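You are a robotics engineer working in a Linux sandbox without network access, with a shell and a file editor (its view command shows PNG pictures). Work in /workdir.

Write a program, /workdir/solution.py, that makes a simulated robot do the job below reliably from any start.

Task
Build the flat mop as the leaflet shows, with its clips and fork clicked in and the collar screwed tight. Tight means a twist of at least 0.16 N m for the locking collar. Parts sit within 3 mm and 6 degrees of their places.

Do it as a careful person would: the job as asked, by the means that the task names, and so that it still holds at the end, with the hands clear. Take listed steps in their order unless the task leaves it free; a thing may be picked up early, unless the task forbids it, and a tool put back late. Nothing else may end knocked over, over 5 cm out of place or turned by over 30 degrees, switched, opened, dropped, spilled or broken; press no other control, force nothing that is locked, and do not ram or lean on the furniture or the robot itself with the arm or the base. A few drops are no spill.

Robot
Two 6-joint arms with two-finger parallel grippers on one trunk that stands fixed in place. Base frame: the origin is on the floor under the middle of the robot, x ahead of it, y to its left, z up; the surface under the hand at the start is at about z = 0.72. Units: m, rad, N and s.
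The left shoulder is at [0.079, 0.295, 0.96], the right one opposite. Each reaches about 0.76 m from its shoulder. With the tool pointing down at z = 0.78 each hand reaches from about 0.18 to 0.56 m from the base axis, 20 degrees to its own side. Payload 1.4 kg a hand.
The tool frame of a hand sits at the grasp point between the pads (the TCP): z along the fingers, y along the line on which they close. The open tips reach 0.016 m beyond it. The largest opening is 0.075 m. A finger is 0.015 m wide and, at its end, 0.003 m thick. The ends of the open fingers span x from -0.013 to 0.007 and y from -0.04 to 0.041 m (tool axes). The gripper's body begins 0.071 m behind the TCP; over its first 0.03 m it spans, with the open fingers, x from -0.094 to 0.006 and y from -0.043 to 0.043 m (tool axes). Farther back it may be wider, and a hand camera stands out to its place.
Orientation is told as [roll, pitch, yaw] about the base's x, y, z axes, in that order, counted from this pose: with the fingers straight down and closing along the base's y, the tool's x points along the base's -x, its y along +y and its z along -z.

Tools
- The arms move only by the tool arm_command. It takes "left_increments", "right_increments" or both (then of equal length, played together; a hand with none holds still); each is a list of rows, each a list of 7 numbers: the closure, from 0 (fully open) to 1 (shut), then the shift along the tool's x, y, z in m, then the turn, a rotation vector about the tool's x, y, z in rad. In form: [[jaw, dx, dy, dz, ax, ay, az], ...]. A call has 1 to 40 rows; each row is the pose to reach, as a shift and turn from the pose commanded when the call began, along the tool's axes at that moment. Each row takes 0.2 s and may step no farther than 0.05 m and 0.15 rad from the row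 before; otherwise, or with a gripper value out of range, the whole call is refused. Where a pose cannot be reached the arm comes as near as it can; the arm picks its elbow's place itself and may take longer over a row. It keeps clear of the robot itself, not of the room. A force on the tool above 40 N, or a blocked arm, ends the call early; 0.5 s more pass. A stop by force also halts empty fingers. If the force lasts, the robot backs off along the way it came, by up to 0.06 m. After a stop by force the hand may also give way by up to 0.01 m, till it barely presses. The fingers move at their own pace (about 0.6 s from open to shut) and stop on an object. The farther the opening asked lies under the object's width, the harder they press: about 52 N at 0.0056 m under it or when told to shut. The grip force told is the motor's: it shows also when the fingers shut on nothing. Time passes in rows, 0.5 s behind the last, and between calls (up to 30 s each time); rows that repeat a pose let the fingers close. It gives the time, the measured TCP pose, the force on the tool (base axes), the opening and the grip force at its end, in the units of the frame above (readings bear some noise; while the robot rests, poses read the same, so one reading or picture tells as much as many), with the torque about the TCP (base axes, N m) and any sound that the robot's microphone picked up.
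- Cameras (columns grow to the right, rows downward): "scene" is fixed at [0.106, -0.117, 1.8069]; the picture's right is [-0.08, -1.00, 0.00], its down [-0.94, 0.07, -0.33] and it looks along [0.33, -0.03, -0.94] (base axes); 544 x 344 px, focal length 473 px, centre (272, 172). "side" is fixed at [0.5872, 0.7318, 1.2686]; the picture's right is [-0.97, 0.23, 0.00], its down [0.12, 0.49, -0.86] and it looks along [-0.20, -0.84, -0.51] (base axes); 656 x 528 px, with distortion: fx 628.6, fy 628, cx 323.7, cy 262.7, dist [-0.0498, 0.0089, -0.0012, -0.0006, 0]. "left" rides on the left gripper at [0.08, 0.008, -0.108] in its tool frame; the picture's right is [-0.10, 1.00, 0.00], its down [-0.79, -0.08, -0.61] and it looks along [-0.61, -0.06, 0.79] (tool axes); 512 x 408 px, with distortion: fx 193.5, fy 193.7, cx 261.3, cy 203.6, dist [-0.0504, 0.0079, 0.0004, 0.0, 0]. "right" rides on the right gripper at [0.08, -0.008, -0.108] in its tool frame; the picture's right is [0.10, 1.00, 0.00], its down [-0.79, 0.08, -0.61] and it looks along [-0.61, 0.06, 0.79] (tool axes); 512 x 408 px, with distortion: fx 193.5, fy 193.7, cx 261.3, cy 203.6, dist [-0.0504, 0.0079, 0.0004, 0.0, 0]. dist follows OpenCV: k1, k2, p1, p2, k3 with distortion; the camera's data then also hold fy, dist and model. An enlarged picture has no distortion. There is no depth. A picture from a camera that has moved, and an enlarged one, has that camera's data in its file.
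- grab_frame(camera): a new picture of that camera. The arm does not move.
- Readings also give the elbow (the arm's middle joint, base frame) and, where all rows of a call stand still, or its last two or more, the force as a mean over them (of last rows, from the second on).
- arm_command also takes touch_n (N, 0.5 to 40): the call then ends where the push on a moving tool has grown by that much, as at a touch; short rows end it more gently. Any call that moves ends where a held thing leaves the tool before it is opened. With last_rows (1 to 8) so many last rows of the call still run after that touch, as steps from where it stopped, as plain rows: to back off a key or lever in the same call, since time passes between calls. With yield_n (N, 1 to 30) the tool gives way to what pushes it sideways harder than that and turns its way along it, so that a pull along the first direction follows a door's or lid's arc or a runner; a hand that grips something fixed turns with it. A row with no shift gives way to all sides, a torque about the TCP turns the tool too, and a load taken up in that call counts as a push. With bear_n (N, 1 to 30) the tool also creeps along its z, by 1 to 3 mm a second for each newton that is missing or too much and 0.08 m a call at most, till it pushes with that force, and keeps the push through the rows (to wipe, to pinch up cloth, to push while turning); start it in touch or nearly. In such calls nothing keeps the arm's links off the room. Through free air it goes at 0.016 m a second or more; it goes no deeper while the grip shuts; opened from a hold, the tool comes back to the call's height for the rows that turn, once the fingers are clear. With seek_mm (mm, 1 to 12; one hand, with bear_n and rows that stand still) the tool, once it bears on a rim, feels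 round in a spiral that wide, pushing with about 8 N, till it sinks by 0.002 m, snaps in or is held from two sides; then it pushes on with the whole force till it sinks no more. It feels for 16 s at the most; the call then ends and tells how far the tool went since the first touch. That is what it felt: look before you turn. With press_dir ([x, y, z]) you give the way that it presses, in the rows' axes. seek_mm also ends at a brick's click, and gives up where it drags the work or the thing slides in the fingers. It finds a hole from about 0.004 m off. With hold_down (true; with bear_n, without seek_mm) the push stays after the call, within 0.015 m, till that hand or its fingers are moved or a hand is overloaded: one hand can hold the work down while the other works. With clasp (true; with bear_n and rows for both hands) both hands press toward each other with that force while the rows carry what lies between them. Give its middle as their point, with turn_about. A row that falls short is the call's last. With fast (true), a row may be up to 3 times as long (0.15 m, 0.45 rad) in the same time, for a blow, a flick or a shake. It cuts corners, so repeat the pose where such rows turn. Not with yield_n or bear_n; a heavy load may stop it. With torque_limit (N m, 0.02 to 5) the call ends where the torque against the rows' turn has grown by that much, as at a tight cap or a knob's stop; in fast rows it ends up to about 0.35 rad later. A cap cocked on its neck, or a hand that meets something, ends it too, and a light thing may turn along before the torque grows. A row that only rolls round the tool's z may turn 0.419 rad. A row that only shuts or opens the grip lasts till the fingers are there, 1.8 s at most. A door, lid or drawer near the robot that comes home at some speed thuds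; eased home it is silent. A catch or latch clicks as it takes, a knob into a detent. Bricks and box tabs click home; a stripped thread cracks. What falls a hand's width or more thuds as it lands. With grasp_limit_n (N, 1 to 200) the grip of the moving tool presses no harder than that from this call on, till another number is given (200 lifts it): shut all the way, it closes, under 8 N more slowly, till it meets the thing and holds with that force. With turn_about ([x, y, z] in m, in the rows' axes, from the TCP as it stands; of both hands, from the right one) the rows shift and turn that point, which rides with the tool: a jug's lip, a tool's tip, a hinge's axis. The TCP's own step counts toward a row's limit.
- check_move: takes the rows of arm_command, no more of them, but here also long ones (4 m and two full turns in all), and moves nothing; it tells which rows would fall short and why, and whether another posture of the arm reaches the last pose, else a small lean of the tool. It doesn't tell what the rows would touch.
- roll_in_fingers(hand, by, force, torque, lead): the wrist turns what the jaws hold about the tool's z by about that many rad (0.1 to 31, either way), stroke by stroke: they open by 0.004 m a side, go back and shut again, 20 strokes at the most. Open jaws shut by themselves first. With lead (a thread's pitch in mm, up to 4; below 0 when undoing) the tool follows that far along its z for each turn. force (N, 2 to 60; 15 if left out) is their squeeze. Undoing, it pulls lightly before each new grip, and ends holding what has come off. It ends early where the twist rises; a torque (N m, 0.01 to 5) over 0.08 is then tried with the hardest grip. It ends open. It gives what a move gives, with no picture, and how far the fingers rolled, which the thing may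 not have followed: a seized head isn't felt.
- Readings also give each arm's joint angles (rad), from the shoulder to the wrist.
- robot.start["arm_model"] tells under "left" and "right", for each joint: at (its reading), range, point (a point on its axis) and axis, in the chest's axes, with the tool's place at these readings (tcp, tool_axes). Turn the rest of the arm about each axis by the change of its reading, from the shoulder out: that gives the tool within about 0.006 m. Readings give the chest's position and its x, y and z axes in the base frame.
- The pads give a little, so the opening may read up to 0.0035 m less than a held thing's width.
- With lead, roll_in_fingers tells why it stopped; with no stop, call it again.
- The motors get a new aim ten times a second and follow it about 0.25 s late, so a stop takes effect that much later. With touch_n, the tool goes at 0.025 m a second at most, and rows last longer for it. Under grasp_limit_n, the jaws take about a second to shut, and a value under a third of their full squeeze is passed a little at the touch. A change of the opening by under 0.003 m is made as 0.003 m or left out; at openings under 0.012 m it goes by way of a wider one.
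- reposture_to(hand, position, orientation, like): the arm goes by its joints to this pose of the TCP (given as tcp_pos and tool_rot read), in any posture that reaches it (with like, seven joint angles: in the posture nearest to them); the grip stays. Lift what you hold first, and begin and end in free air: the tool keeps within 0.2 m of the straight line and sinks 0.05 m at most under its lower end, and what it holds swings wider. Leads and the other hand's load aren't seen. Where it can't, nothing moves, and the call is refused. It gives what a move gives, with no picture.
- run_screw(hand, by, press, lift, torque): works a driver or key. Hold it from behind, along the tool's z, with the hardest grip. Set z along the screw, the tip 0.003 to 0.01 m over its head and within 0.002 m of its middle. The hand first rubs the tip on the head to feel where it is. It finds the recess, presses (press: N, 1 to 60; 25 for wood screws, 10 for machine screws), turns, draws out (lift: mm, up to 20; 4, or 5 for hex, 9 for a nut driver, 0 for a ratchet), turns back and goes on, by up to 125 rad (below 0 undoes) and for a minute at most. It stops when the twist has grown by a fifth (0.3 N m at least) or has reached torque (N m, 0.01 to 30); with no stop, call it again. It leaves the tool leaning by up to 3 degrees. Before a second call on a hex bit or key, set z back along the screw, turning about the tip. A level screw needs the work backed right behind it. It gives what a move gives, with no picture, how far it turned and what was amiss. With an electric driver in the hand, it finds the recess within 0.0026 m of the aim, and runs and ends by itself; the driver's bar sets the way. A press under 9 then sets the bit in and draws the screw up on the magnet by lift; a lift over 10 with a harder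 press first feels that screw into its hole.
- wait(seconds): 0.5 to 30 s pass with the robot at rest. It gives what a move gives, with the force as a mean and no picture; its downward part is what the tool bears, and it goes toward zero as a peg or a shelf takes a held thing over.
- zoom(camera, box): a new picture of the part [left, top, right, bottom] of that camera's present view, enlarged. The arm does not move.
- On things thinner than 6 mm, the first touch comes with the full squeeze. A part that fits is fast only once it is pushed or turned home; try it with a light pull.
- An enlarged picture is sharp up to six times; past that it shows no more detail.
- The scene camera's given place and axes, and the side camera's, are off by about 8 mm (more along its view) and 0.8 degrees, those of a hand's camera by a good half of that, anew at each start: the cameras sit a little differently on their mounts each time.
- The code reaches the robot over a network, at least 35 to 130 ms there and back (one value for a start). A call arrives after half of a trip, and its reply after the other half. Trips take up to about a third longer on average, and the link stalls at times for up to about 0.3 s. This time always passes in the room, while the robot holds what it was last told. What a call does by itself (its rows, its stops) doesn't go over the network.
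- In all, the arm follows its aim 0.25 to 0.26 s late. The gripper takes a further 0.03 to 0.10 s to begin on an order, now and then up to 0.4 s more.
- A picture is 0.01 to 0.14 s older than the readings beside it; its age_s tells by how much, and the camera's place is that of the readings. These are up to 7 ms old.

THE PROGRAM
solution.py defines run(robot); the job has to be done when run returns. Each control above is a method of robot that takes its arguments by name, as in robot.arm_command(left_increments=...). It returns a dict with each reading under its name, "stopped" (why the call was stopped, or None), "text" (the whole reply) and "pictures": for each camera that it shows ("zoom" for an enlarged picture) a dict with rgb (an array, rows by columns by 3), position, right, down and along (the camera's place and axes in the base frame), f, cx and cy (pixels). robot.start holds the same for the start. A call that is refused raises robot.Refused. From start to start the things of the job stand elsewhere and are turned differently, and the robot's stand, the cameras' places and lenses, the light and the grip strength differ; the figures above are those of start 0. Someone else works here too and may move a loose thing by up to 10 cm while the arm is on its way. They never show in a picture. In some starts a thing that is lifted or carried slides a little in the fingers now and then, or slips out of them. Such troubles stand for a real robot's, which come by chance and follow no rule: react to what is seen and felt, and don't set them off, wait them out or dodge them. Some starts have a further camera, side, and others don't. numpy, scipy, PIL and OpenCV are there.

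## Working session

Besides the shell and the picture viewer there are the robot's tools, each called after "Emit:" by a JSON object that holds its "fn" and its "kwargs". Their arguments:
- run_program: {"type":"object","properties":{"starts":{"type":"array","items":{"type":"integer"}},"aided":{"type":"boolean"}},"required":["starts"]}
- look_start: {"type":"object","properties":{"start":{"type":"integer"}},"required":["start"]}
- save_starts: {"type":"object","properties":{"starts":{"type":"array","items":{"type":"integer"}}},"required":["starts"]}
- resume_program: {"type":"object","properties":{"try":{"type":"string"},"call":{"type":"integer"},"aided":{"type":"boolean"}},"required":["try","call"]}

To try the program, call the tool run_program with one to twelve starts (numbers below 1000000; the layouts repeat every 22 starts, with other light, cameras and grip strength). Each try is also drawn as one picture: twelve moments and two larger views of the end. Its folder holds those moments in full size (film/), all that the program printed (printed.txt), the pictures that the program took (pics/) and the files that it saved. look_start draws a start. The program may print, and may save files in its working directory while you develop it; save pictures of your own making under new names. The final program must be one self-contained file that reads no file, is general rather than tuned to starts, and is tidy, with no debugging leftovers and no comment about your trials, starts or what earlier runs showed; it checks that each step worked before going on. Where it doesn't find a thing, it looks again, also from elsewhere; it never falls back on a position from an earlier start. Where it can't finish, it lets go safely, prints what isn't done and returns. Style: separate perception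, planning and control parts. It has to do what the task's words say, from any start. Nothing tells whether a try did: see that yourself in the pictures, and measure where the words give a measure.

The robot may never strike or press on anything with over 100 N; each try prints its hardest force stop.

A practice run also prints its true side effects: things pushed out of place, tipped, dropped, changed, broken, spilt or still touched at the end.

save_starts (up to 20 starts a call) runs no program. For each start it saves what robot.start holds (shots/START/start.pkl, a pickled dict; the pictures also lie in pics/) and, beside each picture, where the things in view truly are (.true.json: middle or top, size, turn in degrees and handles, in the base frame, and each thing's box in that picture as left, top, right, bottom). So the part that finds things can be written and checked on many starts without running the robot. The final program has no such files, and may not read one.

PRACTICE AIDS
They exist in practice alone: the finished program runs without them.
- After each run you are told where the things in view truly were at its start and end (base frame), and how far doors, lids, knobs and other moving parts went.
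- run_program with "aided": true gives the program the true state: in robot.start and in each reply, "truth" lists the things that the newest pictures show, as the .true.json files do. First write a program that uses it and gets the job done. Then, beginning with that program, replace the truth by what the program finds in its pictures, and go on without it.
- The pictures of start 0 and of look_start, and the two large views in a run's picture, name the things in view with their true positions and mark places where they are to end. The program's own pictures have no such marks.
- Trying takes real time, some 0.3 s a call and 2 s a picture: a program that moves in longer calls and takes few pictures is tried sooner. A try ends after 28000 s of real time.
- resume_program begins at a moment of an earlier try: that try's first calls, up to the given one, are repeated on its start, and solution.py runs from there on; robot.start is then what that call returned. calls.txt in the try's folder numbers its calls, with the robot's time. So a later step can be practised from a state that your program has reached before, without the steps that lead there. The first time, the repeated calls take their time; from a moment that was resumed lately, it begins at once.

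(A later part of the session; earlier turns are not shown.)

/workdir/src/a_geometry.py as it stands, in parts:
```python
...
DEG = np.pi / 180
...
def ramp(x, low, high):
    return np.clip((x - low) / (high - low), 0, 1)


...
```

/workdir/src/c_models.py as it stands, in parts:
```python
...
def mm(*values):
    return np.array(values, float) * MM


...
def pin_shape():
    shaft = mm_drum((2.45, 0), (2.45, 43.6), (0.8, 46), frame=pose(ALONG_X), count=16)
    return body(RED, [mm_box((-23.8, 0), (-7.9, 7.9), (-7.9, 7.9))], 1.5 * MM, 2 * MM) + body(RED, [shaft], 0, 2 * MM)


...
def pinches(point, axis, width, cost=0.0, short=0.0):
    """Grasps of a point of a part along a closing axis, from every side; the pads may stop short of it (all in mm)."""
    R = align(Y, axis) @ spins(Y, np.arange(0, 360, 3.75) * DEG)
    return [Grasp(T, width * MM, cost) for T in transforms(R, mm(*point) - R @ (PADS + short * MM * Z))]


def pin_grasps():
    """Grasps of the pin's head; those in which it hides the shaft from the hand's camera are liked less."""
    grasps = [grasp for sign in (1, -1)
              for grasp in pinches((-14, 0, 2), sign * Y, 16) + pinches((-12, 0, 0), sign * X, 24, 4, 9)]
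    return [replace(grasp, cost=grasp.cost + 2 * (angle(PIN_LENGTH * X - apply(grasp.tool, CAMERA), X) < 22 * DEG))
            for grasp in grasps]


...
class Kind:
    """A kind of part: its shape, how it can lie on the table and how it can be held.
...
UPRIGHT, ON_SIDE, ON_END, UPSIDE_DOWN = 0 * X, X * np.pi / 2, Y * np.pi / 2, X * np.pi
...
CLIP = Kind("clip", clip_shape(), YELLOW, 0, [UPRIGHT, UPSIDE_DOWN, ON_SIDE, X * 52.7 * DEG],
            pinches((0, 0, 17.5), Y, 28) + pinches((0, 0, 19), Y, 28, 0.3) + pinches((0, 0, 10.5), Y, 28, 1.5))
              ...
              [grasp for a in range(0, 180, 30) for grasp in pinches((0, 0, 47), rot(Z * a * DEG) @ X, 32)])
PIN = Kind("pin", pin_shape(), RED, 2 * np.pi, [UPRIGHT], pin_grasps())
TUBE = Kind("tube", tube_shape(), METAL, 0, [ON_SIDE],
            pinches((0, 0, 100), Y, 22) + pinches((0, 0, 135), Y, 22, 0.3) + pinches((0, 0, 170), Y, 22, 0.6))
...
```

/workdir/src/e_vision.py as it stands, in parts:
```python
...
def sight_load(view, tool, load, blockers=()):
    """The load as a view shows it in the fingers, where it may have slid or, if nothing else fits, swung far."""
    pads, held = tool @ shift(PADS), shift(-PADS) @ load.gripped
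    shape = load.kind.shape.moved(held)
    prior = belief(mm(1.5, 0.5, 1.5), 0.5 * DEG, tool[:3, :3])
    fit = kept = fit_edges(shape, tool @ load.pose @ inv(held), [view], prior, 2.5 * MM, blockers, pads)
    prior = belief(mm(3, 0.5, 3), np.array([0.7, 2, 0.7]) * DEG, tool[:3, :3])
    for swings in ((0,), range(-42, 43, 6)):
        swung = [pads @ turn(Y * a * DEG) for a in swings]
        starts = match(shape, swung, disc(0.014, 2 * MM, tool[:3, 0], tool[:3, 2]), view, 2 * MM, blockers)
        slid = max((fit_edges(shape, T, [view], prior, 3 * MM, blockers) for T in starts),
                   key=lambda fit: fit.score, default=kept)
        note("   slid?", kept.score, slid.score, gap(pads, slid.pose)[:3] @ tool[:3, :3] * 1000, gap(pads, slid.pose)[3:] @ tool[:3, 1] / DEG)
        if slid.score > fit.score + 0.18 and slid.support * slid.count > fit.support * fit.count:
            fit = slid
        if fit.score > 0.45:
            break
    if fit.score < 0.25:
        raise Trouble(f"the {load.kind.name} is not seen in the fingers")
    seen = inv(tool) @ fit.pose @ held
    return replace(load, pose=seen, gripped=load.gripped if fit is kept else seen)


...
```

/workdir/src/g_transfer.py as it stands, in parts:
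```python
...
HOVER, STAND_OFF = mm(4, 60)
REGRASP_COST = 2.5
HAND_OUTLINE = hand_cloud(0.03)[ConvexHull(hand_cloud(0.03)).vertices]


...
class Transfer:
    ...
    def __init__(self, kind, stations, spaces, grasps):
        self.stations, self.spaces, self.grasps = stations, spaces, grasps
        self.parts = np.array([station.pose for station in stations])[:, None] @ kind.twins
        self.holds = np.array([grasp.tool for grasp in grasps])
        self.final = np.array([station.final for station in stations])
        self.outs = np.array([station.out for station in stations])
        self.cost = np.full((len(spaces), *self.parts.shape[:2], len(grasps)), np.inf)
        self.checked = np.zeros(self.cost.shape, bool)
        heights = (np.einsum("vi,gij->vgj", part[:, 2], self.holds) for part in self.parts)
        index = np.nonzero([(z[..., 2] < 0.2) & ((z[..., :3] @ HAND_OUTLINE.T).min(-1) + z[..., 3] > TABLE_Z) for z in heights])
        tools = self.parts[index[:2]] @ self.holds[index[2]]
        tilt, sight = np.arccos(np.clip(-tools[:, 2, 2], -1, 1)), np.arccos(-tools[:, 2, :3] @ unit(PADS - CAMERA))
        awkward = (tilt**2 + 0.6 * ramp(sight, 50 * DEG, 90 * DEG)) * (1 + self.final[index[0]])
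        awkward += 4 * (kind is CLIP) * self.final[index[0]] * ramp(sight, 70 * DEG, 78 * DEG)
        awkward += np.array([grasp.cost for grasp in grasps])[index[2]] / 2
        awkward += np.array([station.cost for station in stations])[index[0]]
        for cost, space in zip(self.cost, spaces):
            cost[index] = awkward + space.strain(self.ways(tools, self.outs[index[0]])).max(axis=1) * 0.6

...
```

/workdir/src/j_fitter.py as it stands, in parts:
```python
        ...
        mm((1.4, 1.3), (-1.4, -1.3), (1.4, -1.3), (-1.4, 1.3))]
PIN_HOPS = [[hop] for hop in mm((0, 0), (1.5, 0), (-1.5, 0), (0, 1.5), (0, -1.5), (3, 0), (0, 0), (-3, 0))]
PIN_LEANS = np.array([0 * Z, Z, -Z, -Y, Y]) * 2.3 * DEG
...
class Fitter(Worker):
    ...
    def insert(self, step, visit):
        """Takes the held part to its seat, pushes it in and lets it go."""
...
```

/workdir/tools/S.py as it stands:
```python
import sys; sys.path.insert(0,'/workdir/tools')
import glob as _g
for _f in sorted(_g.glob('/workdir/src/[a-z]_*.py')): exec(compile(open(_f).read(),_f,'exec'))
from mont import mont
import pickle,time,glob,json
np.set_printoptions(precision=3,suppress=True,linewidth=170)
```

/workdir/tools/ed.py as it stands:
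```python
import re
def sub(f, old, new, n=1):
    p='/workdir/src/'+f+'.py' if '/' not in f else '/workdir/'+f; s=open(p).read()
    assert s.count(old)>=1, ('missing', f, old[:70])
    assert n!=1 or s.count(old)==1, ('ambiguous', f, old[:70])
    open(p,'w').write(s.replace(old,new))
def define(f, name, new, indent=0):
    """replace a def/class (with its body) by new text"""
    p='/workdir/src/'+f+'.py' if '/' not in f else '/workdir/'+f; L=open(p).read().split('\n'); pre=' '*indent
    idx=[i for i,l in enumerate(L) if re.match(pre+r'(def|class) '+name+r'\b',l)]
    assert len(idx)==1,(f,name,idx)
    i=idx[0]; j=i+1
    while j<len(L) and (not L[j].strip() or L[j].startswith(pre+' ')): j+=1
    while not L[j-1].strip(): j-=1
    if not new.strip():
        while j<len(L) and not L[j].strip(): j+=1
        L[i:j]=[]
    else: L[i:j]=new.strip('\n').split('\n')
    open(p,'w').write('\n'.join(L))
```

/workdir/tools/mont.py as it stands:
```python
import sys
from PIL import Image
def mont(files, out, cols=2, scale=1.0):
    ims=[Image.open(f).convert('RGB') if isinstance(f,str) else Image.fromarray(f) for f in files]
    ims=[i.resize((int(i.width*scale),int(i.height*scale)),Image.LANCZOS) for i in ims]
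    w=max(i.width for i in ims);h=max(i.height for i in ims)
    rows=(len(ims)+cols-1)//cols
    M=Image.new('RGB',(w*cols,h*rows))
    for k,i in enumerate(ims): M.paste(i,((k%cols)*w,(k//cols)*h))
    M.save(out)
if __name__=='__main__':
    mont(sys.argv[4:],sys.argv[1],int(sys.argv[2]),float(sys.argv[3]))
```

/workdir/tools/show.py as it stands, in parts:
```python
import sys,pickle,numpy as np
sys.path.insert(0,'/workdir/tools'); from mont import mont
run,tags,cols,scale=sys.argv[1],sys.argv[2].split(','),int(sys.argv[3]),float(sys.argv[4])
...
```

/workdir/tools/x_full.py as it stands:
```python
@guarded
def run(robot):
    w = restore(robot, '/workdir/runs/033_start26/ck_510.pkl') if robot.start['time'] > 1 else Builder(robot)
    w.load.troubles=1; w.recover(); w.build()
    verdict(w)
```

View /tmp/v.png

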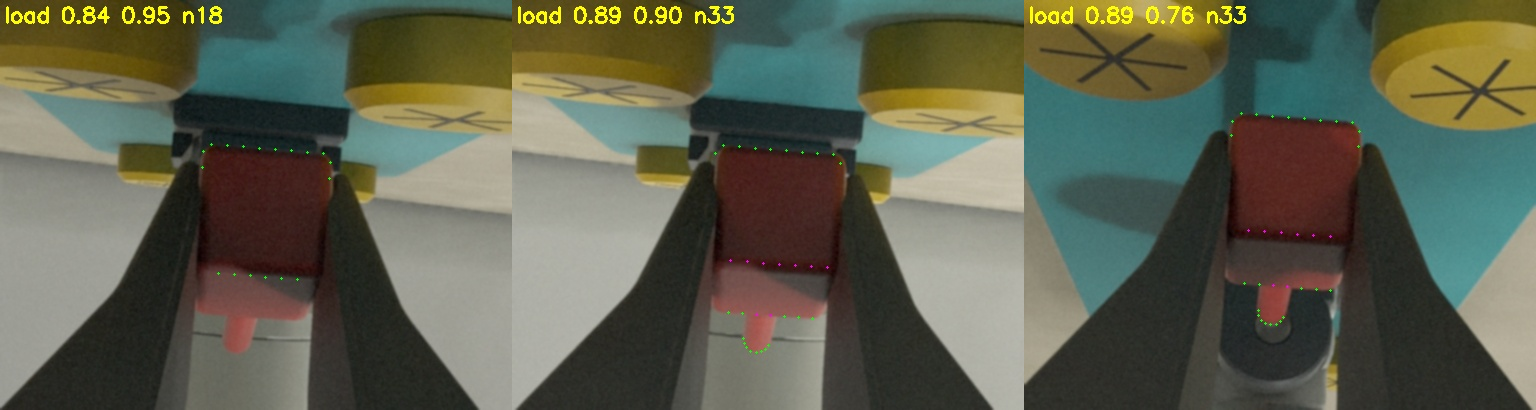

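```bash
cd /workdir; cat > /tmp/e.py <<'E'
import sys; sys.path.insert(0,'/workdir/tools')
from ed import *
sub('e_vision', '''        if slid.score > fit.score + 0.18 and slid.support * slid.count > fit.support * fit.count:
            fit = slid
        if fit.score > 0.45:
            break''', '''        agreeing = slid.support * slid.count / (fit.support * fit.count + 1e-9)
        if slid.score > fit.score + 0.18 and agreeing > 1 or slid.score > fit.score and agreeing > 1.5:
            fit = slid
        if fit.score > 0.45 and fit.count > 25:
            break''')
define('c_models', 'pin_grasps', '')
sub('c_models', '''PIN = Kind("pin", pin_shape(), RED, 2 * np.pi, [UPRIGHT], pin_grasps())''',
'''PIN = Kind("pin", pin_shape(), RED, 2 * np.pi, [UPRIGHT],
           [grasp for sign in (1, -1) for grasp in pinches((-14, 0, 2), sign * Y, 16) + pinches((-12, 0, 0), sign * X, 24, 4, 9)])''')
sub('g_transfer', '''        awkward += 4 * (kind is CLIP) * self.final[index[0]] * ramp(sight, 70 * DEG, 78 * DEG)
''', '''        if kind in BLIND_SIGHTS:
            awkward += 4 * self.final[index[0]] * ramp(sight, *BLIND_SIGHTS[kind])
''')
sub('g_transfer', '''REGRASP_COST = 2.5
''', '''REGRASP_COST = 2.5
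BLIND_SIGHTS = {CLIP: (70 * DEG, 78 * DEG), PIN: (58 * DEG, 72 * DEG)}
''')
sub('j_fitter', '''mm((0, 0), (1.5, 0), (-1.5, 0), (0, 1.5), (0, -1.5), (3, 0), (0, 0), (-3, 0))]''',
 '''mm((0, 0), (1.7, 0), (-1.7, 0), (0, 1.2), (0, -1.2), (3.2, 0), (-3.2, 0), (0, 0))]''')
E
python /tmp/e.py; cat tools/s5.py; cat tools/py; cat tools/D.py | head -40
```

```text
from D import *
from multiprocessing import Pool
def one(f):
    r=Rec(f); L=Load('right',r.kind,r.width,None,r.pose,getattr(r,"gripped",r.pose))
    out=[]; globals()['note']=lambda *a: out.append(a)
    import S; S.note=lambda *a: out.append(a)
    try: res=sight_load(r.view,r.tool,L,r.blockers)
    except Trouble as e: return f,r.kind.name,None,None,None,r.truth
    P=shift(PADS); d=gap(P,res.pose@inv(r.pose)@P)
    return f,r.kind.name,d,out,res.gripped is not L.gripped,r.truth+' now %.0f'%np.degrees(angle((r.tool@res.pose)[:3,2],Z))
fs=sorted(glob.glob('/workdir/runs/0[23]*/rec/*_load.pkl'))
R=Pool(2).map(one,fs)
for k in BY:
    s=[o[3][0][1] for o in R if o[1]==k and o[3]]
    if s: print(k,len(s),np.percentile(s,[0,5,25,50]))
for f,k,d,out,slid,tr in R:
    if d is None: print(f,'NOT SEEN'); continue
    if slid or len(out)>1: print(f[14:].replace('/rec/',' ')[:-9],k,(d[:3]*1000).round(1),(d[3:]/DEG).round(1),[(round(a[1],2),round(a[2],2)) for a in out],slid,tr[tr.find('tilt'):])
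#!/bin/bash
OMP_NUM_THREADS=1 OPENBLAS_NUM_THREADS=1 PYTHONPATH=$PYTHONPATH:/workdir/tools exec python "$@"
from S import *
import os
def load(run): return pickle.load(open(run+'/log.pkl','rb'))
RUNS=sorted(glob.glob('/workdir/runs/009_*')+glob.glob('/workdir/runs/010_*'))
G=lambda a,g=0.65:((np.asarray(a)/255.)**g*255).astype(np.uint8)
KN={'mop plate':PLATE,'cloth clip':CLIP,'swivel fork':FORK,'handle socket':SOCKET,'pivot pin':PIN,'handle tube':TUBE,'locking collar':COLLAR,'handle stand':STAND}
BY={k.name:k for k in KN.values()}
def campose(c): return pose(Rotation.from_matrix(np.c_[c['right'],c['down'],c['along']]).as_matrix(),c['position'])
def tpose(t):
    k=KN[t['name']]; R=rot(Z*t['yaw']*DEG)@(rot(X*np.pi/2) if t['tilt']>45 else np.eye(3)); return pose(R,t['centre']-R@k.middle)
def things(log): return [(KN[t['name']],tpose(t)) for l in log if l['tag']=='things' for t in l['things'] if t['name'] in KN]
def tchroma(log,cam):
    c=[l for l in log if l['tag']=='wide' and l['cam']==cam][0]['pic']; v=View(c['rgb'],campose(c),c['f'],(c['cx']-.5,c['cy']-.5),(0,0))
    uv=v.project(disc(0.2,0.01)+[0.45,-0.1,0.72]); uv=uv[v.shows(uv)]; a,b=chroma(sample(v.image,uv)); return np.median(a),np.median(b)
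def mkview(log,l,cam=None):
    c=l['pic']; h=l['cam']; bl=[s.moved(l['read'][h]) for s in finger_solids(l['width'][h])] if h in HANDS else []
    v=View(c['rgb'],campose(c),c['f'],(c['cx']-.5,c['cy']-.5),tchroma(log,h),bl); v.rgb=c['rgb']
    if cam is not None:
        D=cam@inv(v.camera); v.camera=cam; v.blockers=[s.moved(D) for s in v.blockers]
    return v
def overlay(v,shape,T,txt='',blockers=(),im=None,g=0.65):
    im=G(np.clip(v.image,0,255),g).copy() if im is None else im; e=visible_edges(shape,T,v,blockers)
    for p,w in zip(e.uv,e.weight): cv2.circle(im,(int(round(p[0])),int(round(p[1]))),1,(0,255,0) if w==1 else (255,0,255),-1)
    cv2.putText(im,txt,(4,24),0,0.8,(255,255,0),2); return im
def calibrated(r,log):
    pl=pickle.load(open('/tmp/plates.pkl','rb')); c=Calibration(); P=[T for k,T in things(log) if k is PLATE][0]; c.state[-3:]=P[0,3],P[1,3],heading(P[:3,0]); c.spread[-3:,-3:]=np.diag([4e-4,4e-4,.006])**2
    for i,l in enumerate(log):
        if l['tag']=='plate':
            h=l['cam']; rd=l['read'][h]; c.update(h,rd,Fit(c.tool(h,rd)@inv(rd)@pl[r,i][0],pl[r,i][1],1,1,99))
    return c
def calview(log,l,c):
    h=l['cam']; return mkview(log,l,c.tool(h,l['read'][h])@inv(l['read'][h])@campose(l['pic'])) if h in HANDS else mkview(log,l)
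def _rich(x):
    if isinstance(x,dict) and '_view' in x:
        rgb=cv2.imdecode(x['_view'],1); v=View(rgb,x['camera'],x['f'],x['centre'],x['chroma'],_rich(x['blockers'])); v.rgb=rgb; return v
    if isinstance(x,dict) and '_solid' in x: return Solid(x['_solid'].astype(float),x['planes'].astype(float))
    if isinstance(x,list): return [_rich(y) for y in x]
    return x
class Rec:
    def __init__(s,f):
```

```bash
cd /workdir; ls; wc -l src/*; ls tools; cat tools/mk.sh; cat tools/build.py
```

```text
exp.py
pics
runs
shots
solution.py
src
src_bak_025
src_bak_030
src_bak_031
src_bak_033
src_bak_036
start0
tools
view
   204 src/a_geometry.py
    62 src/b_kinematics.py
   303 src/c_models.py
   279 src/d_perception.py
    70 src/e_calibration.py
   160 src/e_search.py
   262 src/e_vision.py
   148 src/f_planning.py
   239 src/g_transfer.py
   167 src/h_control.py
   246 src/i_worker.py
   336 src/j_fitter.py
    97 src/k_screw.py
   136 src/l_main.py
  2709 total
D.py
S.py
build.py
dims.py
ed.py
kin.py
lab.py
lay.py
lg.sh
mk.sh
mont.py
p1.py
p2.py
pin.sh
pl.sh
pm.py
py
reach.py
s1.py
s2.py
s3.py
s4.py
s5.py
s6.py
show.py
tr.sh
x_collect.py
x_debug.py
x_e1.py
x_exp.py
x_full.py
x_map.py
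x_pin.py
x_trace.py
#!/bin/bash
# tools/mk.sh [checkpoint]  -> debug build
cd /workdir
cat > tools/x_full.py <<F
@guarded
def run(robot):
    w = restore(robot, '/workdir/runs/$1') if robot.start['time'] > 1 else Builder(robot)
    ${2:-w.build()}
    verdict(w)
F
python tools/build.py tools/x_debug.py tools/x_full.py
cd /tmp && python -c "
import sys; sys.path.insert(0,'/workdir'); import solution"
import glob,sys
def build(extra=None,out='/workdir/solution.py',upto=None):
    fs=[f for f in sorted(glob.glob('/workdir/src/[a-z]_*.py')) if upto is None or f.split('/')[-1][0]<=upto]
    s='\n\n'.join(open(f).read().strip('\n')+'\n' for f in fs)
    for e in (extra or []): s+='\n\n'+open(e).read()
    if out: open(out,'w').write(s)
    return s
if __name__=='__main__': build(sys.argv[1:])
```

```bash
cd /workdir; cat tools/S.py; cat tools/s5.py; cat tools/p1.py; ls runs | tail -20
```

```text
import sys; sys.path.insert(0,'/workdir/tools')
import glob as _g
for _f in sorted(_g.glob('/workdir/src/[a-z]_*.py')): exec(compile(open(_f).read(),_f,'exec'))
from mont import mont
import pickle,time,glob,json
np.set_printoptions(precision=3,suppress=True,linewidth=170)
from D import *
from multiprocessing import Pool
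def one(f):
    r=Rec(f); L=Load('right',r.kind,r.width,None,r.pose,getattr(r,"gripped",r.pose))
    out=[]; globals()['note']=lambda *a: out.append(a)
    import S; S.note=lambda *a: out.append(a)
    try: res=sight_load(r.view,r.tool,L,r.blockers)
    except Trouble as e: return f,r.kind.name,None,None,None,r.truth
    P=shift(PADS); d=gap(P,res.pose@inv(r.pose)@P)
    return f,r.kind.name,d,out,res.gripped is not L.gripped,r.truth+' now %.0f'%np.degrees(angle((r.tool@res.pose)[:3,2],Z))
fs=sorted(glob.glob('/workdir/runs/0[23]*/rec/*_load.pkl'))
R=Pool(2).map(one,fs)
for k in BY:
    s=[o[3][0][1] for o in R if o[1]==k and o[3]]
    if s: print(k,len(s),np.percentile(s,[0,5,25,50]))
for f,k,d,out,slid,tr in R:
    if d is None: print(f,'NOT SEEN'); continue
    if slid or len(out)>1: print(f[14:].replace('/rec/',' ')[:-9],k,(d[:3]*1000).round(1),(d[3:]/DEG).round(1),[(round(a[1],2),round(a[2],2)) for a in out],slid,tr[tr.find('tilt'):])
from D import *
import sys
def world_from(n):
    th=[]
    for f in glob.glob(f'/workdir/shots/{n}/pics/*.true.json'):
        for t in json.load(open(f))['things']:
            if t['name'] in KN and not any(np.allclose(t['centre'],u['centre']) and t['name']==u['name'] for u in th): th.append(t)
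    c=Calibration(); w=World(c)
    for t in th:
        k=KN[t['name']]; T=tpose(t)
        if k is PIN: T=turn(Z*np.pi,t['centre'])@T
        if k is PLATE: c.loosen_plate(0,T)
        elif k is STAND: w.stand=Thing(k,T)
        else: w.loose.append(Thing(k,T,out=(0.06 if k is TUBE else 0.03)*Z))
    if not w.stand:
        tb=[t for t in w.loose if t.kind is TUBE]
        w.stand=Thing(STAND,shift((*tb[0].pose[:2,3],TABLE_Z)) if tb else shift((0.4,-0.5,TABLE_Z)))
    w.bare=(GRID[...,0]>0.2)&(GRID[...,0]<0.63)&(GRID[...,1]>-0.55)&(GRID[...,1]<0.25); w.wall=-0.62
    return w
LAST=[]
_fv=Transfer.first_visit
def fv(self,*a,**k):
    r=_fv(self,*a,**k); LAST[:]=[self]; return r
Transfer.first_visit=fv
def chain():
    tr=LAST[0]; out=[]
    for v in tr.chain:
        sp=min(tr.spaces[0].calibration.posture(v.hand,T)[1] for T in Transfer.ways(v.tool[None],v.station.out[None])[0])
        out.append(v.hand[0]+'%d'%(np.degrees(np.arccos(-v.tool[2,2].clip(-1,1)))*np.sign(-v.tool[2,0]))+('!%d'%(sp*1000) if sp<0.022 else '')+('~%.0f'%(v.station.cost*10-20) if v.station.cost else ''))
    return ','.join(out)
if __name__=='__main__':
  for n in map(int,sys.argv[1:]):
    w=world_from(n); o=[]; t0=time.time()
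    for st in STEPS:
        ths=[t for t in w.loose if t.kind is st.kind]
        if not ths: w.built.append((st.kind,w.free_seats(st)[0])); o.append('?'); continue
        th=ths[0]
        try:
            plan_pick(w,st,th); seat=LAST[0].chain[-1].station.seat; o.append(st.kind.name[:2]+':'+chain())
        except Trouble:
            seat=w.free_seats(st)[0]
            try: b=plan_clearing(w,st,th); c=chain(); plan_pick(w,None,b); o.append('CLEAR '+b.kind.name+':'+chain()+' '+c)
            except Trouble: o.append(st.kind.name.upper())
        w.loose.remove(th); w.built.append((st.kind,seat))
    print(n,'%.0fs'%(time.time()-t0),*o,flush=True)
031_start11
031_start12
031_start13
031_start14
031_start9
032_start10
033_start22
033_start23
033_start24
033_start25
033_start26
033_start27
034_start27
035_start27
036_start25
037_start27
038_start27
039_start27
040_start27
041_start10
```

```bash
cd /workdir; python tools/build.py; sed -i 's#runs/0\[23\]\*/rec#runs/0[234]*/rec#' tools/s5.py; time tools/py tools/s5.py 2>&1 | tail -50
```

```text
clip 376 [0.131 0.524 0.734 0.797]
fork 110 [0.339 0.475 0.697 0.787]
socket 66 [0.476 0.533 0.648 0.687]
pin 428 [0.122 0.649 0.861 0.9  ]
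tube 77 [0.437 0.727 0.818 0.871]
collar 135 [0.412 0.469 0.531 0.619]
025_start5 392 tube [ 5.6 -0.1  1.5] [0.6 4.2 0.2] [(np.float64(0.44), np.float64(0.88))] True tilt 1 now 1
025_start5 397 tube [ 4.6 -0.2  2.1] [ 0.1  3.5 -0. ] [(np.float64(0.67), np.float64(0.92))] True tilt 3 now 3
025_start6 249 fork [-1.8  0.1  0.6] [ 0.1  0.6 -0.1] [(np.float64(0.41), np.float64(0.54)), (np.float64(0.41), np.float64(0.54))] False tilt 90 now 90
026_start6 296 fork [0.4 0.2 0.2] [-0.1 -0.3  0.1] [(np.float64(0.43), np.float64(0.43)), (np.float64(0.43), np.float64(0.35))] False tilt 90 now 90
027_start8 249 fork [-1.1 -0.   1.7] [-0.1 -0.1  0.3] [(np.float64(0.36), np.float64(0.44)), (np.float64(0.36), np.float64(0.44))] False tilt 89 now 89
029_start10 410 pin [1.5 0.1 2.9] [0.2 3.4 0.3] [(np.float64(0.51), np.float64(0.84))] True tilt 4 now 3
029_start10 418 pin [ 0.1  0.  -0.3] [-0.  -0.2  0. ] [(np.float64(0.86), np.float64(0.9)), (np.float64(0.86), np.float64(0.9))] False tilt 15 now 2
029_start10 426 pin [ 0.  -0.  -0.1] [ 0.  0. -0.] [(np.float64(0.93), np.float64(0.97)), (np.float64(0.93), np.float64(0.97))] False tilt 16 now 1
029_start10 434 pin [ 0. -0. -0.] [ 0. -0. -0.] [(np.float64(0.92), np.float64(0.96)), (np.float64(0.92), np.float64(0.96))] False tilt 16 now 1
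029_start10 442 pin [-0.  0.  0.] [-0. -0.  0.] [(np.float64(0.93), np.float64(0.97)), (np.float64(0.93), np.float64(0.97))] False tilt 16 now 1
029_start10 451 pin [ 0.  0. -0.] [-0. -0.  0.] [(np.float64(0.86), np.float64(0.96)), (np.float64(0.86), np.float64(0.96))] False tilt 16 now 1
031_start10 483 pin [-5.8  0.1  4.2] [ 0.3 -0.9  0.5] [(np.float64(0.12), np.float64(0.58))] True tilt 1 now 1
031_start10 486 pin [-0.8  0.3  1. ] [-0.  -0.   0.1] [(np.float64(0.69), np.float64(0.62)), (np.float64(0.69), np.float64(0.66))] False tilt 16 now 2
031_start10 490 pin [-0.  -0.   0.1] [ 0.  -0.  -0.1] [(np.float64(0.59), np.float64(0.56)), (np.float64(0.59), np.float64(0.56))] False tilt 18 now 0
031_start10 502 pin [ 1.2 -0.3 -1. ] [  0.7 -18.4   0.6] [(np.float64(0.7), np.float64(0.62)), (np.float64(0.7), np.float64(0.9))] True tilt 17 now 17
031_start10 796 collar [-1.4 -0.   1.3] [ 0.1 -0.2  0.1] [(np.float64(0.42), np.float64(0.58)), (np.float64(0.42), np.float64(0.58))] False tilt 3 now 3
031_start10 830 collar [-0.  0.  0.] [ 0. -0.  0.] [(np.float64(0.43), np.float64(0.53)), (np.float64(0.43), np.float64(0.56))] False tilt 3 now 3
031_start11 119 clip [-1.7  0.4  3.6] [-0.1  1.4  0. ] [(np.float64(0.65), np.float64(0.84))] True tilt 1 now 1
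031_start14 144 clip [ 2.1 -0.1 -2.9] [-0.5 -0.6  0.6] [(np.float64(0.61), np.float64(0.79))] True tilt 2 now 1
031_start14 149 clip [ 1.7 -0.5 -2.8] [-0.8  1.2  1.1] [(np.float64(0.66), np.float64(0.84))] True tilt 2 now 2
031_start14 154 clip [ 0.6 -0.3 -0.7] [-0.6  2.3  0.9] [(np.float64(0.62), np.float64(0.84))] True tilt 2 now 3
031_start9 202 fork [-4.4  0.  -4. ] [-0.1 -0.9 -0.1] [(np.float64(0.34), np.float64(0.59))] True tilt 89 now 89
033_start24 186 clip [-7.6 -0.7  8.1] [ 0.2  2.7 -0.2] [(np.float64(0.13), np.float64(0.62))] True tilt 1 now 3
033_start24 208 clip [ 6.   0.4 -8.9] [  0.1 -21.9  -0.3] [(np.float64(0.26), np.float64(0.35)), (np.float64(0.26), np.float64(0.62))] True tilt 22 now 22
033_start25 460 collar [ 0.1 -0.  -0.2] [-0.1  0.1 -0. ] [(np.float64(0.41), np.float64(0.46)), (np.float64(0.41), np.float64(0.51))] False tilt 1 now 0
033_start26 066 clip [-0.2  0.3  0.2] [-0.3 -0.   0.2] [(np.float64(0.41), np.float64(0.42)), (np.float64(0.41), np.float64(0.38))] False tilt 4 now 1
033_start27 676 collar [-0.2  0.1  0.2] [-0. -0.  0.] [(np.float64(0.45), np.float64(0.54)), (np.float64(0.45), np.float64(0.51))] False tilt 3 now 3
041_start10 486 pin [-0.7  0.2  1. ] [-0.1 -0.   0.1] [(np.float64(0.66), np.float64(0.65)), (np.float64(0.66), np.float64(0.65))] False tilt 16 now 2
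041_start10 493 pin [ 0.8 -0.3 -0.4] [  0.8 -18.5   0.7] [(np.float64(0.59), np.float64(0.56)), (np.float64(0.59), np.float64(0.83))] True tilt 17 now 18
041_start10 513 pin [-0.1  0.   0.1] [-0. -0.  0.] [(np.float64(0.69), np.float64(0.61)), (np.float64(0.69), np.float64(0.68))] False tilt 17 now 2
041_start10 520 pin [ 0.2 -0.2 -0.1] [ 0.   0.  -0.1] [(np.float64(0.55), np.float64(0.51)), (np.float64(0.55), np.float64(0.58))] False tilt 18 now 0
041_start10 544 pin [ 1.   0.2 -0.8] [  0.4 -18.4   0.3] [(np.float64(0.55), np.float64(0.47)), (np.float64(0.55), np.float64(0.88))] True tilt 17 now 17
041_start10 549 pin [-0.1 -0.   0.3] [ 0. -0. -0.] [(np.float64(0.53), np.float64(0.52)), (np.float64(0.53), np.float64(0.54))] False tilt 18 now 0
041_start10 570 pin [-0.  -0.1  0.1] [ 0.  -0.  -0.1] [(np.float64(0.7), np.float64(0.62)), (np.float64(0.7), np.float64(0.62))] False tilt 17 now 2
041_start10 577 pin [-0.1  0.1  0. ] [-0.  -0.   0.1] [(np.float64(0.65), np.float64(0.57)), (np.float64(0.65), np.float64(0.59))] False tilt 18 now 0
041_start10 581 pin [ 1.  -0.2 -0.5] [  0.3 -18.6   0.1] [(np.float64(0.54), np.float64(0.56)), (np.float64(0.54), np.float64(0.86))] True tilt 18 now 18
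041_start10 604 pin [-0.  -0.1  0.1] [-0. -0.  0.] [(np.float64(0.7), np.float64(0.62)), (np.float64(0.7), np.float64(0.62))] False tilt 17 now 2
041_start10 612 pin [ 1.2 -0.3 -1. ] [  0.2 -18.6  -0.1] [(np.float64(0.44), np.float64(0.55)), (np.float64(0.44), np.float64(0.84))] True tilt 18 now 18
real	1m15.248s
user	2m11.780s
sys	0m6.312s
```

```bash
cd /workdir; cat src/i_worker.py src/l_main.py
```

```text
# =============================================================================
# Control: looking around, taking and putting down
# =============================================================================

class Worker:
    """Moves the arms among the things on the table and keeps the world up to date."""

    def __init__(self, robot):
        self.link, calibration = Link(robot), Calibration()
        self.arms = {hand: Arm(self.link, hand, calibration) for hand in HANDS}
        self.cameras, self.world = Cameras(self.link, self.arms), World(calibration)
        self.load = None
        self.unknown, self.mistaken = [], []
        self.looked_from = {hand: [parked(hand)] for hand in HANDS}

    def space(self, hand):
        return Space(hand, self.world.calibration, self.world.obstacles() + self.unknown, self.arms[other_hand(hand)].joints)

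    def cargo(self, hand):
        return self.load.cloud if self.load and self.load.hand == hand else None

    def travel(self, hand, joints):
        arm, space = self.arms[hand], self.space(hand)
        for margin in mm(22, 13, 7):
            route = space.route(arm.joints, joints, arm.width, self.cargo(hand), margin)
            if route is not None:
                return arm.travel(route)
        raise Trouble(f"the {hand} arm finds no free way")

    def park(self, *hands):
        for hand in hands:
            if joint_distance(self.arms[hand].joints, parked(hand)) > 0.03:
                self.travel(hand, parked(hand))

    @contextmanager
    def overlooking(self, hand):
        """Turns a parked hand's camera to the middle of the table for a while."""
        self.travel(hand, parked(hand, 0.3))
        yield
        self.park(hand)

    def go(self, hand, tool):
        self.park(other_hand(hand))
        self.travel(hand, inverse(hand, tool)[0])

    def free_hands(self, point):
        """The hands that hold nothing, the one nearer to a point first."""
        return sorted((hand for hand in HANDS if self.cargo(hand) is None), key=lambda hand: np.linalg.norm(point - ARM_BASE[hand]))

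    def look_at(self, target, distances, hands=None, across=0 * Z):
        """Brings a hand's camera to a target, from a posture unlike the last ones; gives the hand."""
        for direction, hand in itertools.product((across, 0 * Z), hands or self.free_hands(target)):
            self.park(other_hand(hand))
            choices = viewpoints(self.space(hand), target, distances, self.arms[hand].width, direction)
            if choices:
                earlier = self.looked_from[hand]
                earlier.append(max(choices, key=lambda q: min(np.linalg.norm(q - other) for other in earlier[-4:])))
                self.travel(hand, earlier[-1])
                return hand
        raise Trouble("no hand gets a view of the place")

    @contextmanager
    def keeping_high(self):
        """Keeps the arms above the parts, while it is not known where they lie."""
        self.unknown = [box((0.15, -1, 0), (1, 1, TABLE_Z + 0.085))]
        if self.world.stand:
            self.unknown.append(drum(((0.04, 0), (0.04, 0.23)), self.world.stand.pose, 12))
        try:
            yield
        finally:
            self.unknown = []

    def wake(self):
        """Parks the arms over whatever lies below them, and fits the cameras and the arms to the scene."""
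        world, cameras = self.world, self.cameras
        for hand, arm in self.arms.items():
            self.unknown = [box((0.3, -1, 0), (1, 1, min(arm.tool[2, 3] - 0.03, 0.99)))]
            world.wall = min(-0.62, arm.tool[1, 3] - 0.1)
            if arm.width < WIDEST - 2 * MM:
                arm.open_to(WIDEST)
            self.park(hand)
        wide = cameras.balance("scene")
        world.calibration.loosen_plate(0, find_plate(cameras, wide))
        seen, mounted = world.plate, {}
        for hand in HANDS:
            with self.overlooking(hand), suppress(Trouble):
                cameras.balance(hand)
                mounted[hand] = cameras.fit_mount(hand)
                sight_plate(cameras, world, hand, 0.05)
        wide.camera = cameras.mounts["scene"] = shift((world.plate - seen)[:3, 3]) @ cameras.mounts["scene"]
        views = cameras.tiles("scene") + [cameras.look("right")]
        world.leaflet = find_leaflet([wide, views[-1]], world.plate)
        world.stand = next(iter(search(STAND, views, world.built_things(), 1, doubt=6)), None)
        world.wall = right_edge(bare_table(views))
        with self.keeping_high():
            for hand, count in itertools.product(HANDS[::-1], range(4)):
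                with suppress(Trouble):
                    self.look_at(world.plate[:3, 3], (0.25, 0.3, 0.36, 0.43, 0.5), [hand])
                    mounted[hand] = mounted[hand] or cameras.fit_mount(hand)
                    sight_plate(cameras, world, hand, 0.03 if count < 2 else 0.012)
            self.park(*HANDS)

    def outlooks(self):
        """Sets of views of the table: from the scene camera first, then from the hands at more and more places."""
        cameras = self.cameras
        views = cameras.tiles("scene")
        self.world.bare = bare_table(views + [cameras.look("right")])
        yield views
        for hand in HANDS[::-1]:
            with self.overlooking(hand):
                views = cameras.tiles(hand)
            yield views
        for y, x in itertools.product((-0.42, -0.12, 0.18), (0.35, 0.6)):
            with suppress(Trouble):
                with self.keeping_high():
                    hand = self.look_at(np.array([x, y, TABLE_Z]), (0.3, 0.36, 0.43, 0.5))
                yield [cameras.look(hand, table_patch((x - 0.16, x + 0.16), (y - 0.18, y + 0.18)))]

    def relocate_plate(self):
        """Finds the plate anew with the scene camera, whose place is then corrected by a hand's view of it."""
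        world, cameras = self.world, self.cameras
        seen = PLATE.twin_near(find_plate(cameras, cameras.look("scene")), world.plate)
        world.calibration.loosen_plate(0.02, seen)
        for hand in self.free_hands(seen[:3, 3]):
            with self.overlooking(hand), suppress(Trouble):
                sight_plate(cameras, world, hand, 0.03)
                break
        correction = nudge(shift(seen[:3, 3]), gap(seen, world.plate) * (1, 1, 1, 0, 0, 1)) @ shift(-seen[:3, 3])
        cameras.mounts["scene"] = correction @ cameras.mounts["scene"]

    def survey(self, kinds, rests=1):
        """Finds the plate, the stand and the loose parts of these kinds, in the first so many of their rests."""
        world = self.world
        self.park(*HANDS)
        world.loose = []
        self.relocate_plate()
        found = {kind: [] for kind in (STAND, TUBE, CLIP, COLLAR, PIN, FORK, SOCKET) if kind in kinds or kind is STAND}
        for views in self.outlooks():
            known = world.built_things() + [world.leaflet] * bool(world.leaflet)
            for kind in found:
                count = max(kinds.count(kind), 1)
                if kind is TUBE and found[STAND]:
                    found[TUBE] = find_tube(views, found[STAND][0], known, rests != 1)
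                elif sum(thing.score > GOOD for thing in found[kind]) < count:
                    found[kind] = search(kind, views, known, count, rests, found=found[kind], mistaken=self.mistaken)
                known += [thing for thing in found[kind][:count] if thing.score > FAINT]
            world.stand = next((thing for thing in known if thing.kind is STAND), world.stand)
            world.loose = [thing for thing in known if thing.kind in kinds and thing in found[thing.kind]]
            if found[STAND] and sum(thing.score > GOOD for thing in world.loose) == len(kinds):
                break
        world.wall = min([world.wall] + [thing.hull.low[1] - 0.04 for thing in world.fixtures() + world.loose
                                         if thing.score > GOOD and thing.kind is not LEAFLET])

    def examine(self, thing, across=0 * Z):
        """Measures a loose thing's pose from nearby; gives the view."""
        hand = self.look_at(thing.middle, (0.17, 0.21, 0.26, 0.32, 0.4), across=across)
        return self.measure(thing, hand, 0.025)

    def orient(self, socket):
        """Finds which way an upright socket's cross hole runs, which shows only from the side."""
        evidence, blockers = 0.0, self.world.blockers(socket)
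        for _ in range(5):
            view = self.examine(socket, across=Z)
            evidence += hole_shown(socket.pose, view, blockers) - hole_shown(socket.pose @ QUARTER_TURN, view, blockers)
            note("HOLE", evidence, np.abs(unit(apply(inv(socket.pose), view.eye))))
            if abs(evidence) > 1.2:
                break
        if evidence < 0:
            socket.pose = socket.pose @ QUARTER_TURN

    def measure(self, thing, hand, radius):
        try:
            seen, view = sight_thing(self.cameras, self.world, hand, thing, radius)
        except Trouble:
            self.mistaken.append(thing)
            raise
        thing.pose = thing.kind.twin_near(seen, thing.pose)
        return view

    def pick(self, visit, thing):
        """Takes a part as a visit says, after a close look at it; tells whether it lay as the visit supposed."""
        arm, planned = self.arms[visit.hand], thing.pose
        self.park(other_hand(arm.hand))
        arm.open_to(visit.grasp.width + FINGER_GAP)
        hover = visit.tool @ shift(-STAND_OFF * Z)
        self.go(arm.hand, hover)
        approach = Approach(arm, hover, hover[:3, 2])
        approach.settle(hover)
        self.measure(thing, arm.hand, 0.02)
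        tool = thing.pose @ inv(planned) @ visit.tool
        change = gap(visit.tool, tool)
        if np.linalg.norm(change[:3]) > 10 * MM or np.linalg.norm(change[3:]) > 6 * DEG:
            return False
        approach.settle(tool @ shift(-STAND_OFF * Z), 1 * MM)
        with arm.way_back(visit.grasp.width + FINGER_GAP):
            for back, allowed in mm((30, 9), (10, 7), (0, 5.5)):
                arm.slide(tool @ shift(-back * Z), 0.006)
                note("pick miss", gap(tool @ shift(-back * Z), arm.tool)[:3] * 1000)
                if np.linalg.norm(gap(arm.tool, tool @ shift(-back * Z))[:3]) > allowed:
                    raise Trouble(f"the fingers met something on the way to the {thing.kind.name}")
            off = gap(shift(PADS), inv(arm.tool) @ tool @ shift(PADS)) * (1, 0, 1, 0, 1, 0)
            arm.open_to(0)
            if abs(arm.width + 1.5 * MM - visit.grasp.width) > 5 * MM:
                raise Trouble(f"the fingers missed the {thing.kind.name}")
        self.world.loose.remove(thing)
        in_hand = nudge(shift(PADS), off) @ shift(-PADS) @ inv(visit.grasp.tool)
        self.load = Load(arm.hand, thing.kind, visit.grasp.width, thing.pose, in_hand, in_hand)
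        arm.slide(shift(visit.station.out) @ arm.tool, 0.008)
        self.check_load()
        return True

    def holds(self):
        return self.load is not None and abs(self.arms[self.load.hand].width + 1.5 * MM - self.load.width) < 8 * MM

    def check_load(self, also=()):
        """Measures how the part sits in the fingers; gives the view, which also holds the further points."""
        load, arm = self.load, self.arms[self.load.hand]
        if not self.holds():
            raise Trouble(f"the {load.kind.name} has slipped out of the fingers")
        corners = apply(arm.tool @ load.pose, load.kind.hull.corners)
        view = self.cameras.look(load.hand, np.vstack([around(point, 0.012) for point in (*corners, *also)]))
        self.load = sight_load(view, arm.tool, load, self.world.blockers())
        return view

    def let_go(self):
        """Opens the fingers and draws them back."""
        load, self.load = self.load, None
        arm = self.arms[load.hand]
        arm.open_to(load.width + FINGER_GAP * 0.8)
        arm.slide(arm.tool @ shift(-STAND_OFF * Z), 0.008)

    def put_down(self, visit):
        """Sets the held part down at a station on the way, and looks where it has come to lie."""
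        arm = self.arms[visit.hand]
        self.go(arm.hand, shift(visit.station.out) @ visit.tool)
        with suppress(Trouble):
            self.check_load()
        tool = visit.pose @ inv(self.load.pose)
        Approach(arm, tool, -Z).settle(shift(0.01 * Z) @ tool, 2 * MM)
        arm.slide(shift(-3 * MM * Z) @ tool, 0.002)
        note("down", gap(tool, arm.tool)[:3] * 1000, arm.push)
        arm.relax()
        thing = Thing(self.load.kind, self.load.kind.twin_near(visit.station.pose, visit.pose))
        self.let_go()
        self.world.loose.append(thing)
        self.measure(thing, arm.hand, 0.01)
def note(*a): pass
# =============================================================================
# Control: the whole job
# =============================================================================

MOST_TROUBLES = 10


class Builder(Fitter):
    """Works through the leaflet's steps, and takes up again what went wrong."""

    def __init__(self, robot):
        super().__init__(robot)
        self.awake = self.tight = self.done = False

    def missing(self):
        """The kinds of the parts that should lie loose."""
        kinds = [step.kind for step in STEPS[len(self.world.built):]]
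        if self.load:
            kinds.remove(self.load.kind)
        return kinds

    @staticmethod
    def purpose(step, kind, T):
        """The step, if a part that lies so is to be taken for it. A socket that has fallen is first stood up."""
        return step if kind is step.kind and (kind is not SOCKET or T[2, 2] > 0.9) else None

    def choose(self, step):
        """The visit that takes the next part for a step, or else one that is in its way; and that part."""
        world = self.world
        things = sorted((thing for thing in world.loose if thing.kind is step.kind), key=lambda thing: -thing.score)
        if not things:
            raise Trouble(f"no {step.kind.name} is in sight")
        if self.purpose(step, SOCKET, things[0].pose):
            self.orient(things[0])
        for closely, thing in itertools.product((False, True), things):
            if closely:
                self.examine(thing)
            with suppress(Trouble):
                return plan_pick(world, self.purpose(step, thing.kind, thing.pose), thing), thing
        other = plan_clearing(world, self.purpose(step, things[0].kind, things[0].pose), things[0])
        return plan_pick(world, None, other), other

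    def bring(self, step):
        """Brings a part to its seat, with as many new grips as that needs."""
        for _ in range(12):
            if self.load is None and not self.pick(*self.choose(step)):
                continue
            visit = plan_place(self.world, self.purpose(step, self.load.kind, self.load.lay), self.load)
            if visit.station.seat is not None:
                checkpoint(self, "holding")
                self.insert(step, visit)
                return self.secure(visit.hand)
            self.put_down(visit)
        raise Trouble(f"the {step.kind.name} does not get to its seat")

    def proceed(self):
        """Does the next thing that is due."""
        if not self.awake:
            self.wake()
            self.awake = True
            self.survey(self.missing())
        elif self.last and not self.last.secured:
            self.secure()
        elif len(self.world.built) < len(STEPS):
            checkpoint(self, f"step {len(self.world.built)}")
            self.bring(STEPS[len(self.world.built)])
        elif not self.tight:
            checkpoint(self, "screw")
            Screwing(self).run()
            self.tight = True
        else:
            self.review()
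            self.park(*HANDS)
            self.done = True
            if not self.link.latched:
                print("Not done: click the fork in")

    def review(self):
        """Makes sure by sight that the collar has gone down its thread."""
        off = self.inspect(STEP_OF[COLLAR], COLLAR_SEAT)
        if off is None or off[2, 3] > 3.5 * MM:
            self.tight = False
            raise Trouble("the collar is not down")

    def recover(self):
        """Looks at everything anew. A part that gives trouble twice is put down, to be taken afresh.

        If that is the pin, the socket may be at fault and is fitted anew.
        """
        if not self.holds():
            self.load = None
        if not self.awake:
            return
        self.survey(self.missing(), None)
        if self.last and self.last.step.kind is SOCKET:
            self.last.secured = False
        if self.load:
            self.load.troubles += 1
            kind = self.load.kind
            if self.load.troubles > 1 and kind is not TUBE:
                self.put_down(plan_place(self.world, None, self.load))
                if kind is PIN and self.world.built[-1][0] is SOCKET:
                    self.unfit(STEP_OF[SOCKET], np.eye(4))

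    def build(self):
        troubles, troubled = [], False
        while not self.done:
            try:
                if troubled:
                    self.recover()
                troubled = False
                self.proceed()
            except Trouble as trouble:
                print(f"Trouble: {trouble}.")
                note("TROUBLE", trouble)
                checkpoint(self, "trouble")
                troubled = True
                troubles.append(len(self.world.built))
                if troubles.count(troubles[-1]) >= MOST_TROUBLES:
                    return self.give_up()

    def give_up(self):
        """Puts down what a hand holds, parks the arms and tells what is not done."""
        if self.holds():
            with suppress(Trouble):
                self.put_down(plan_place(self.world, None, self.load))
        for hand in HANDS:
            with suppress(Trouble):
                self.park(hand)
        left = [f"fit the {step.kind.name}" for step in STEPS[len(self.world.built):]]
        print("Not done:", ", ".join(left + ["tighten the collar"]))


def run(robot):
    Builder(robot).build()
```

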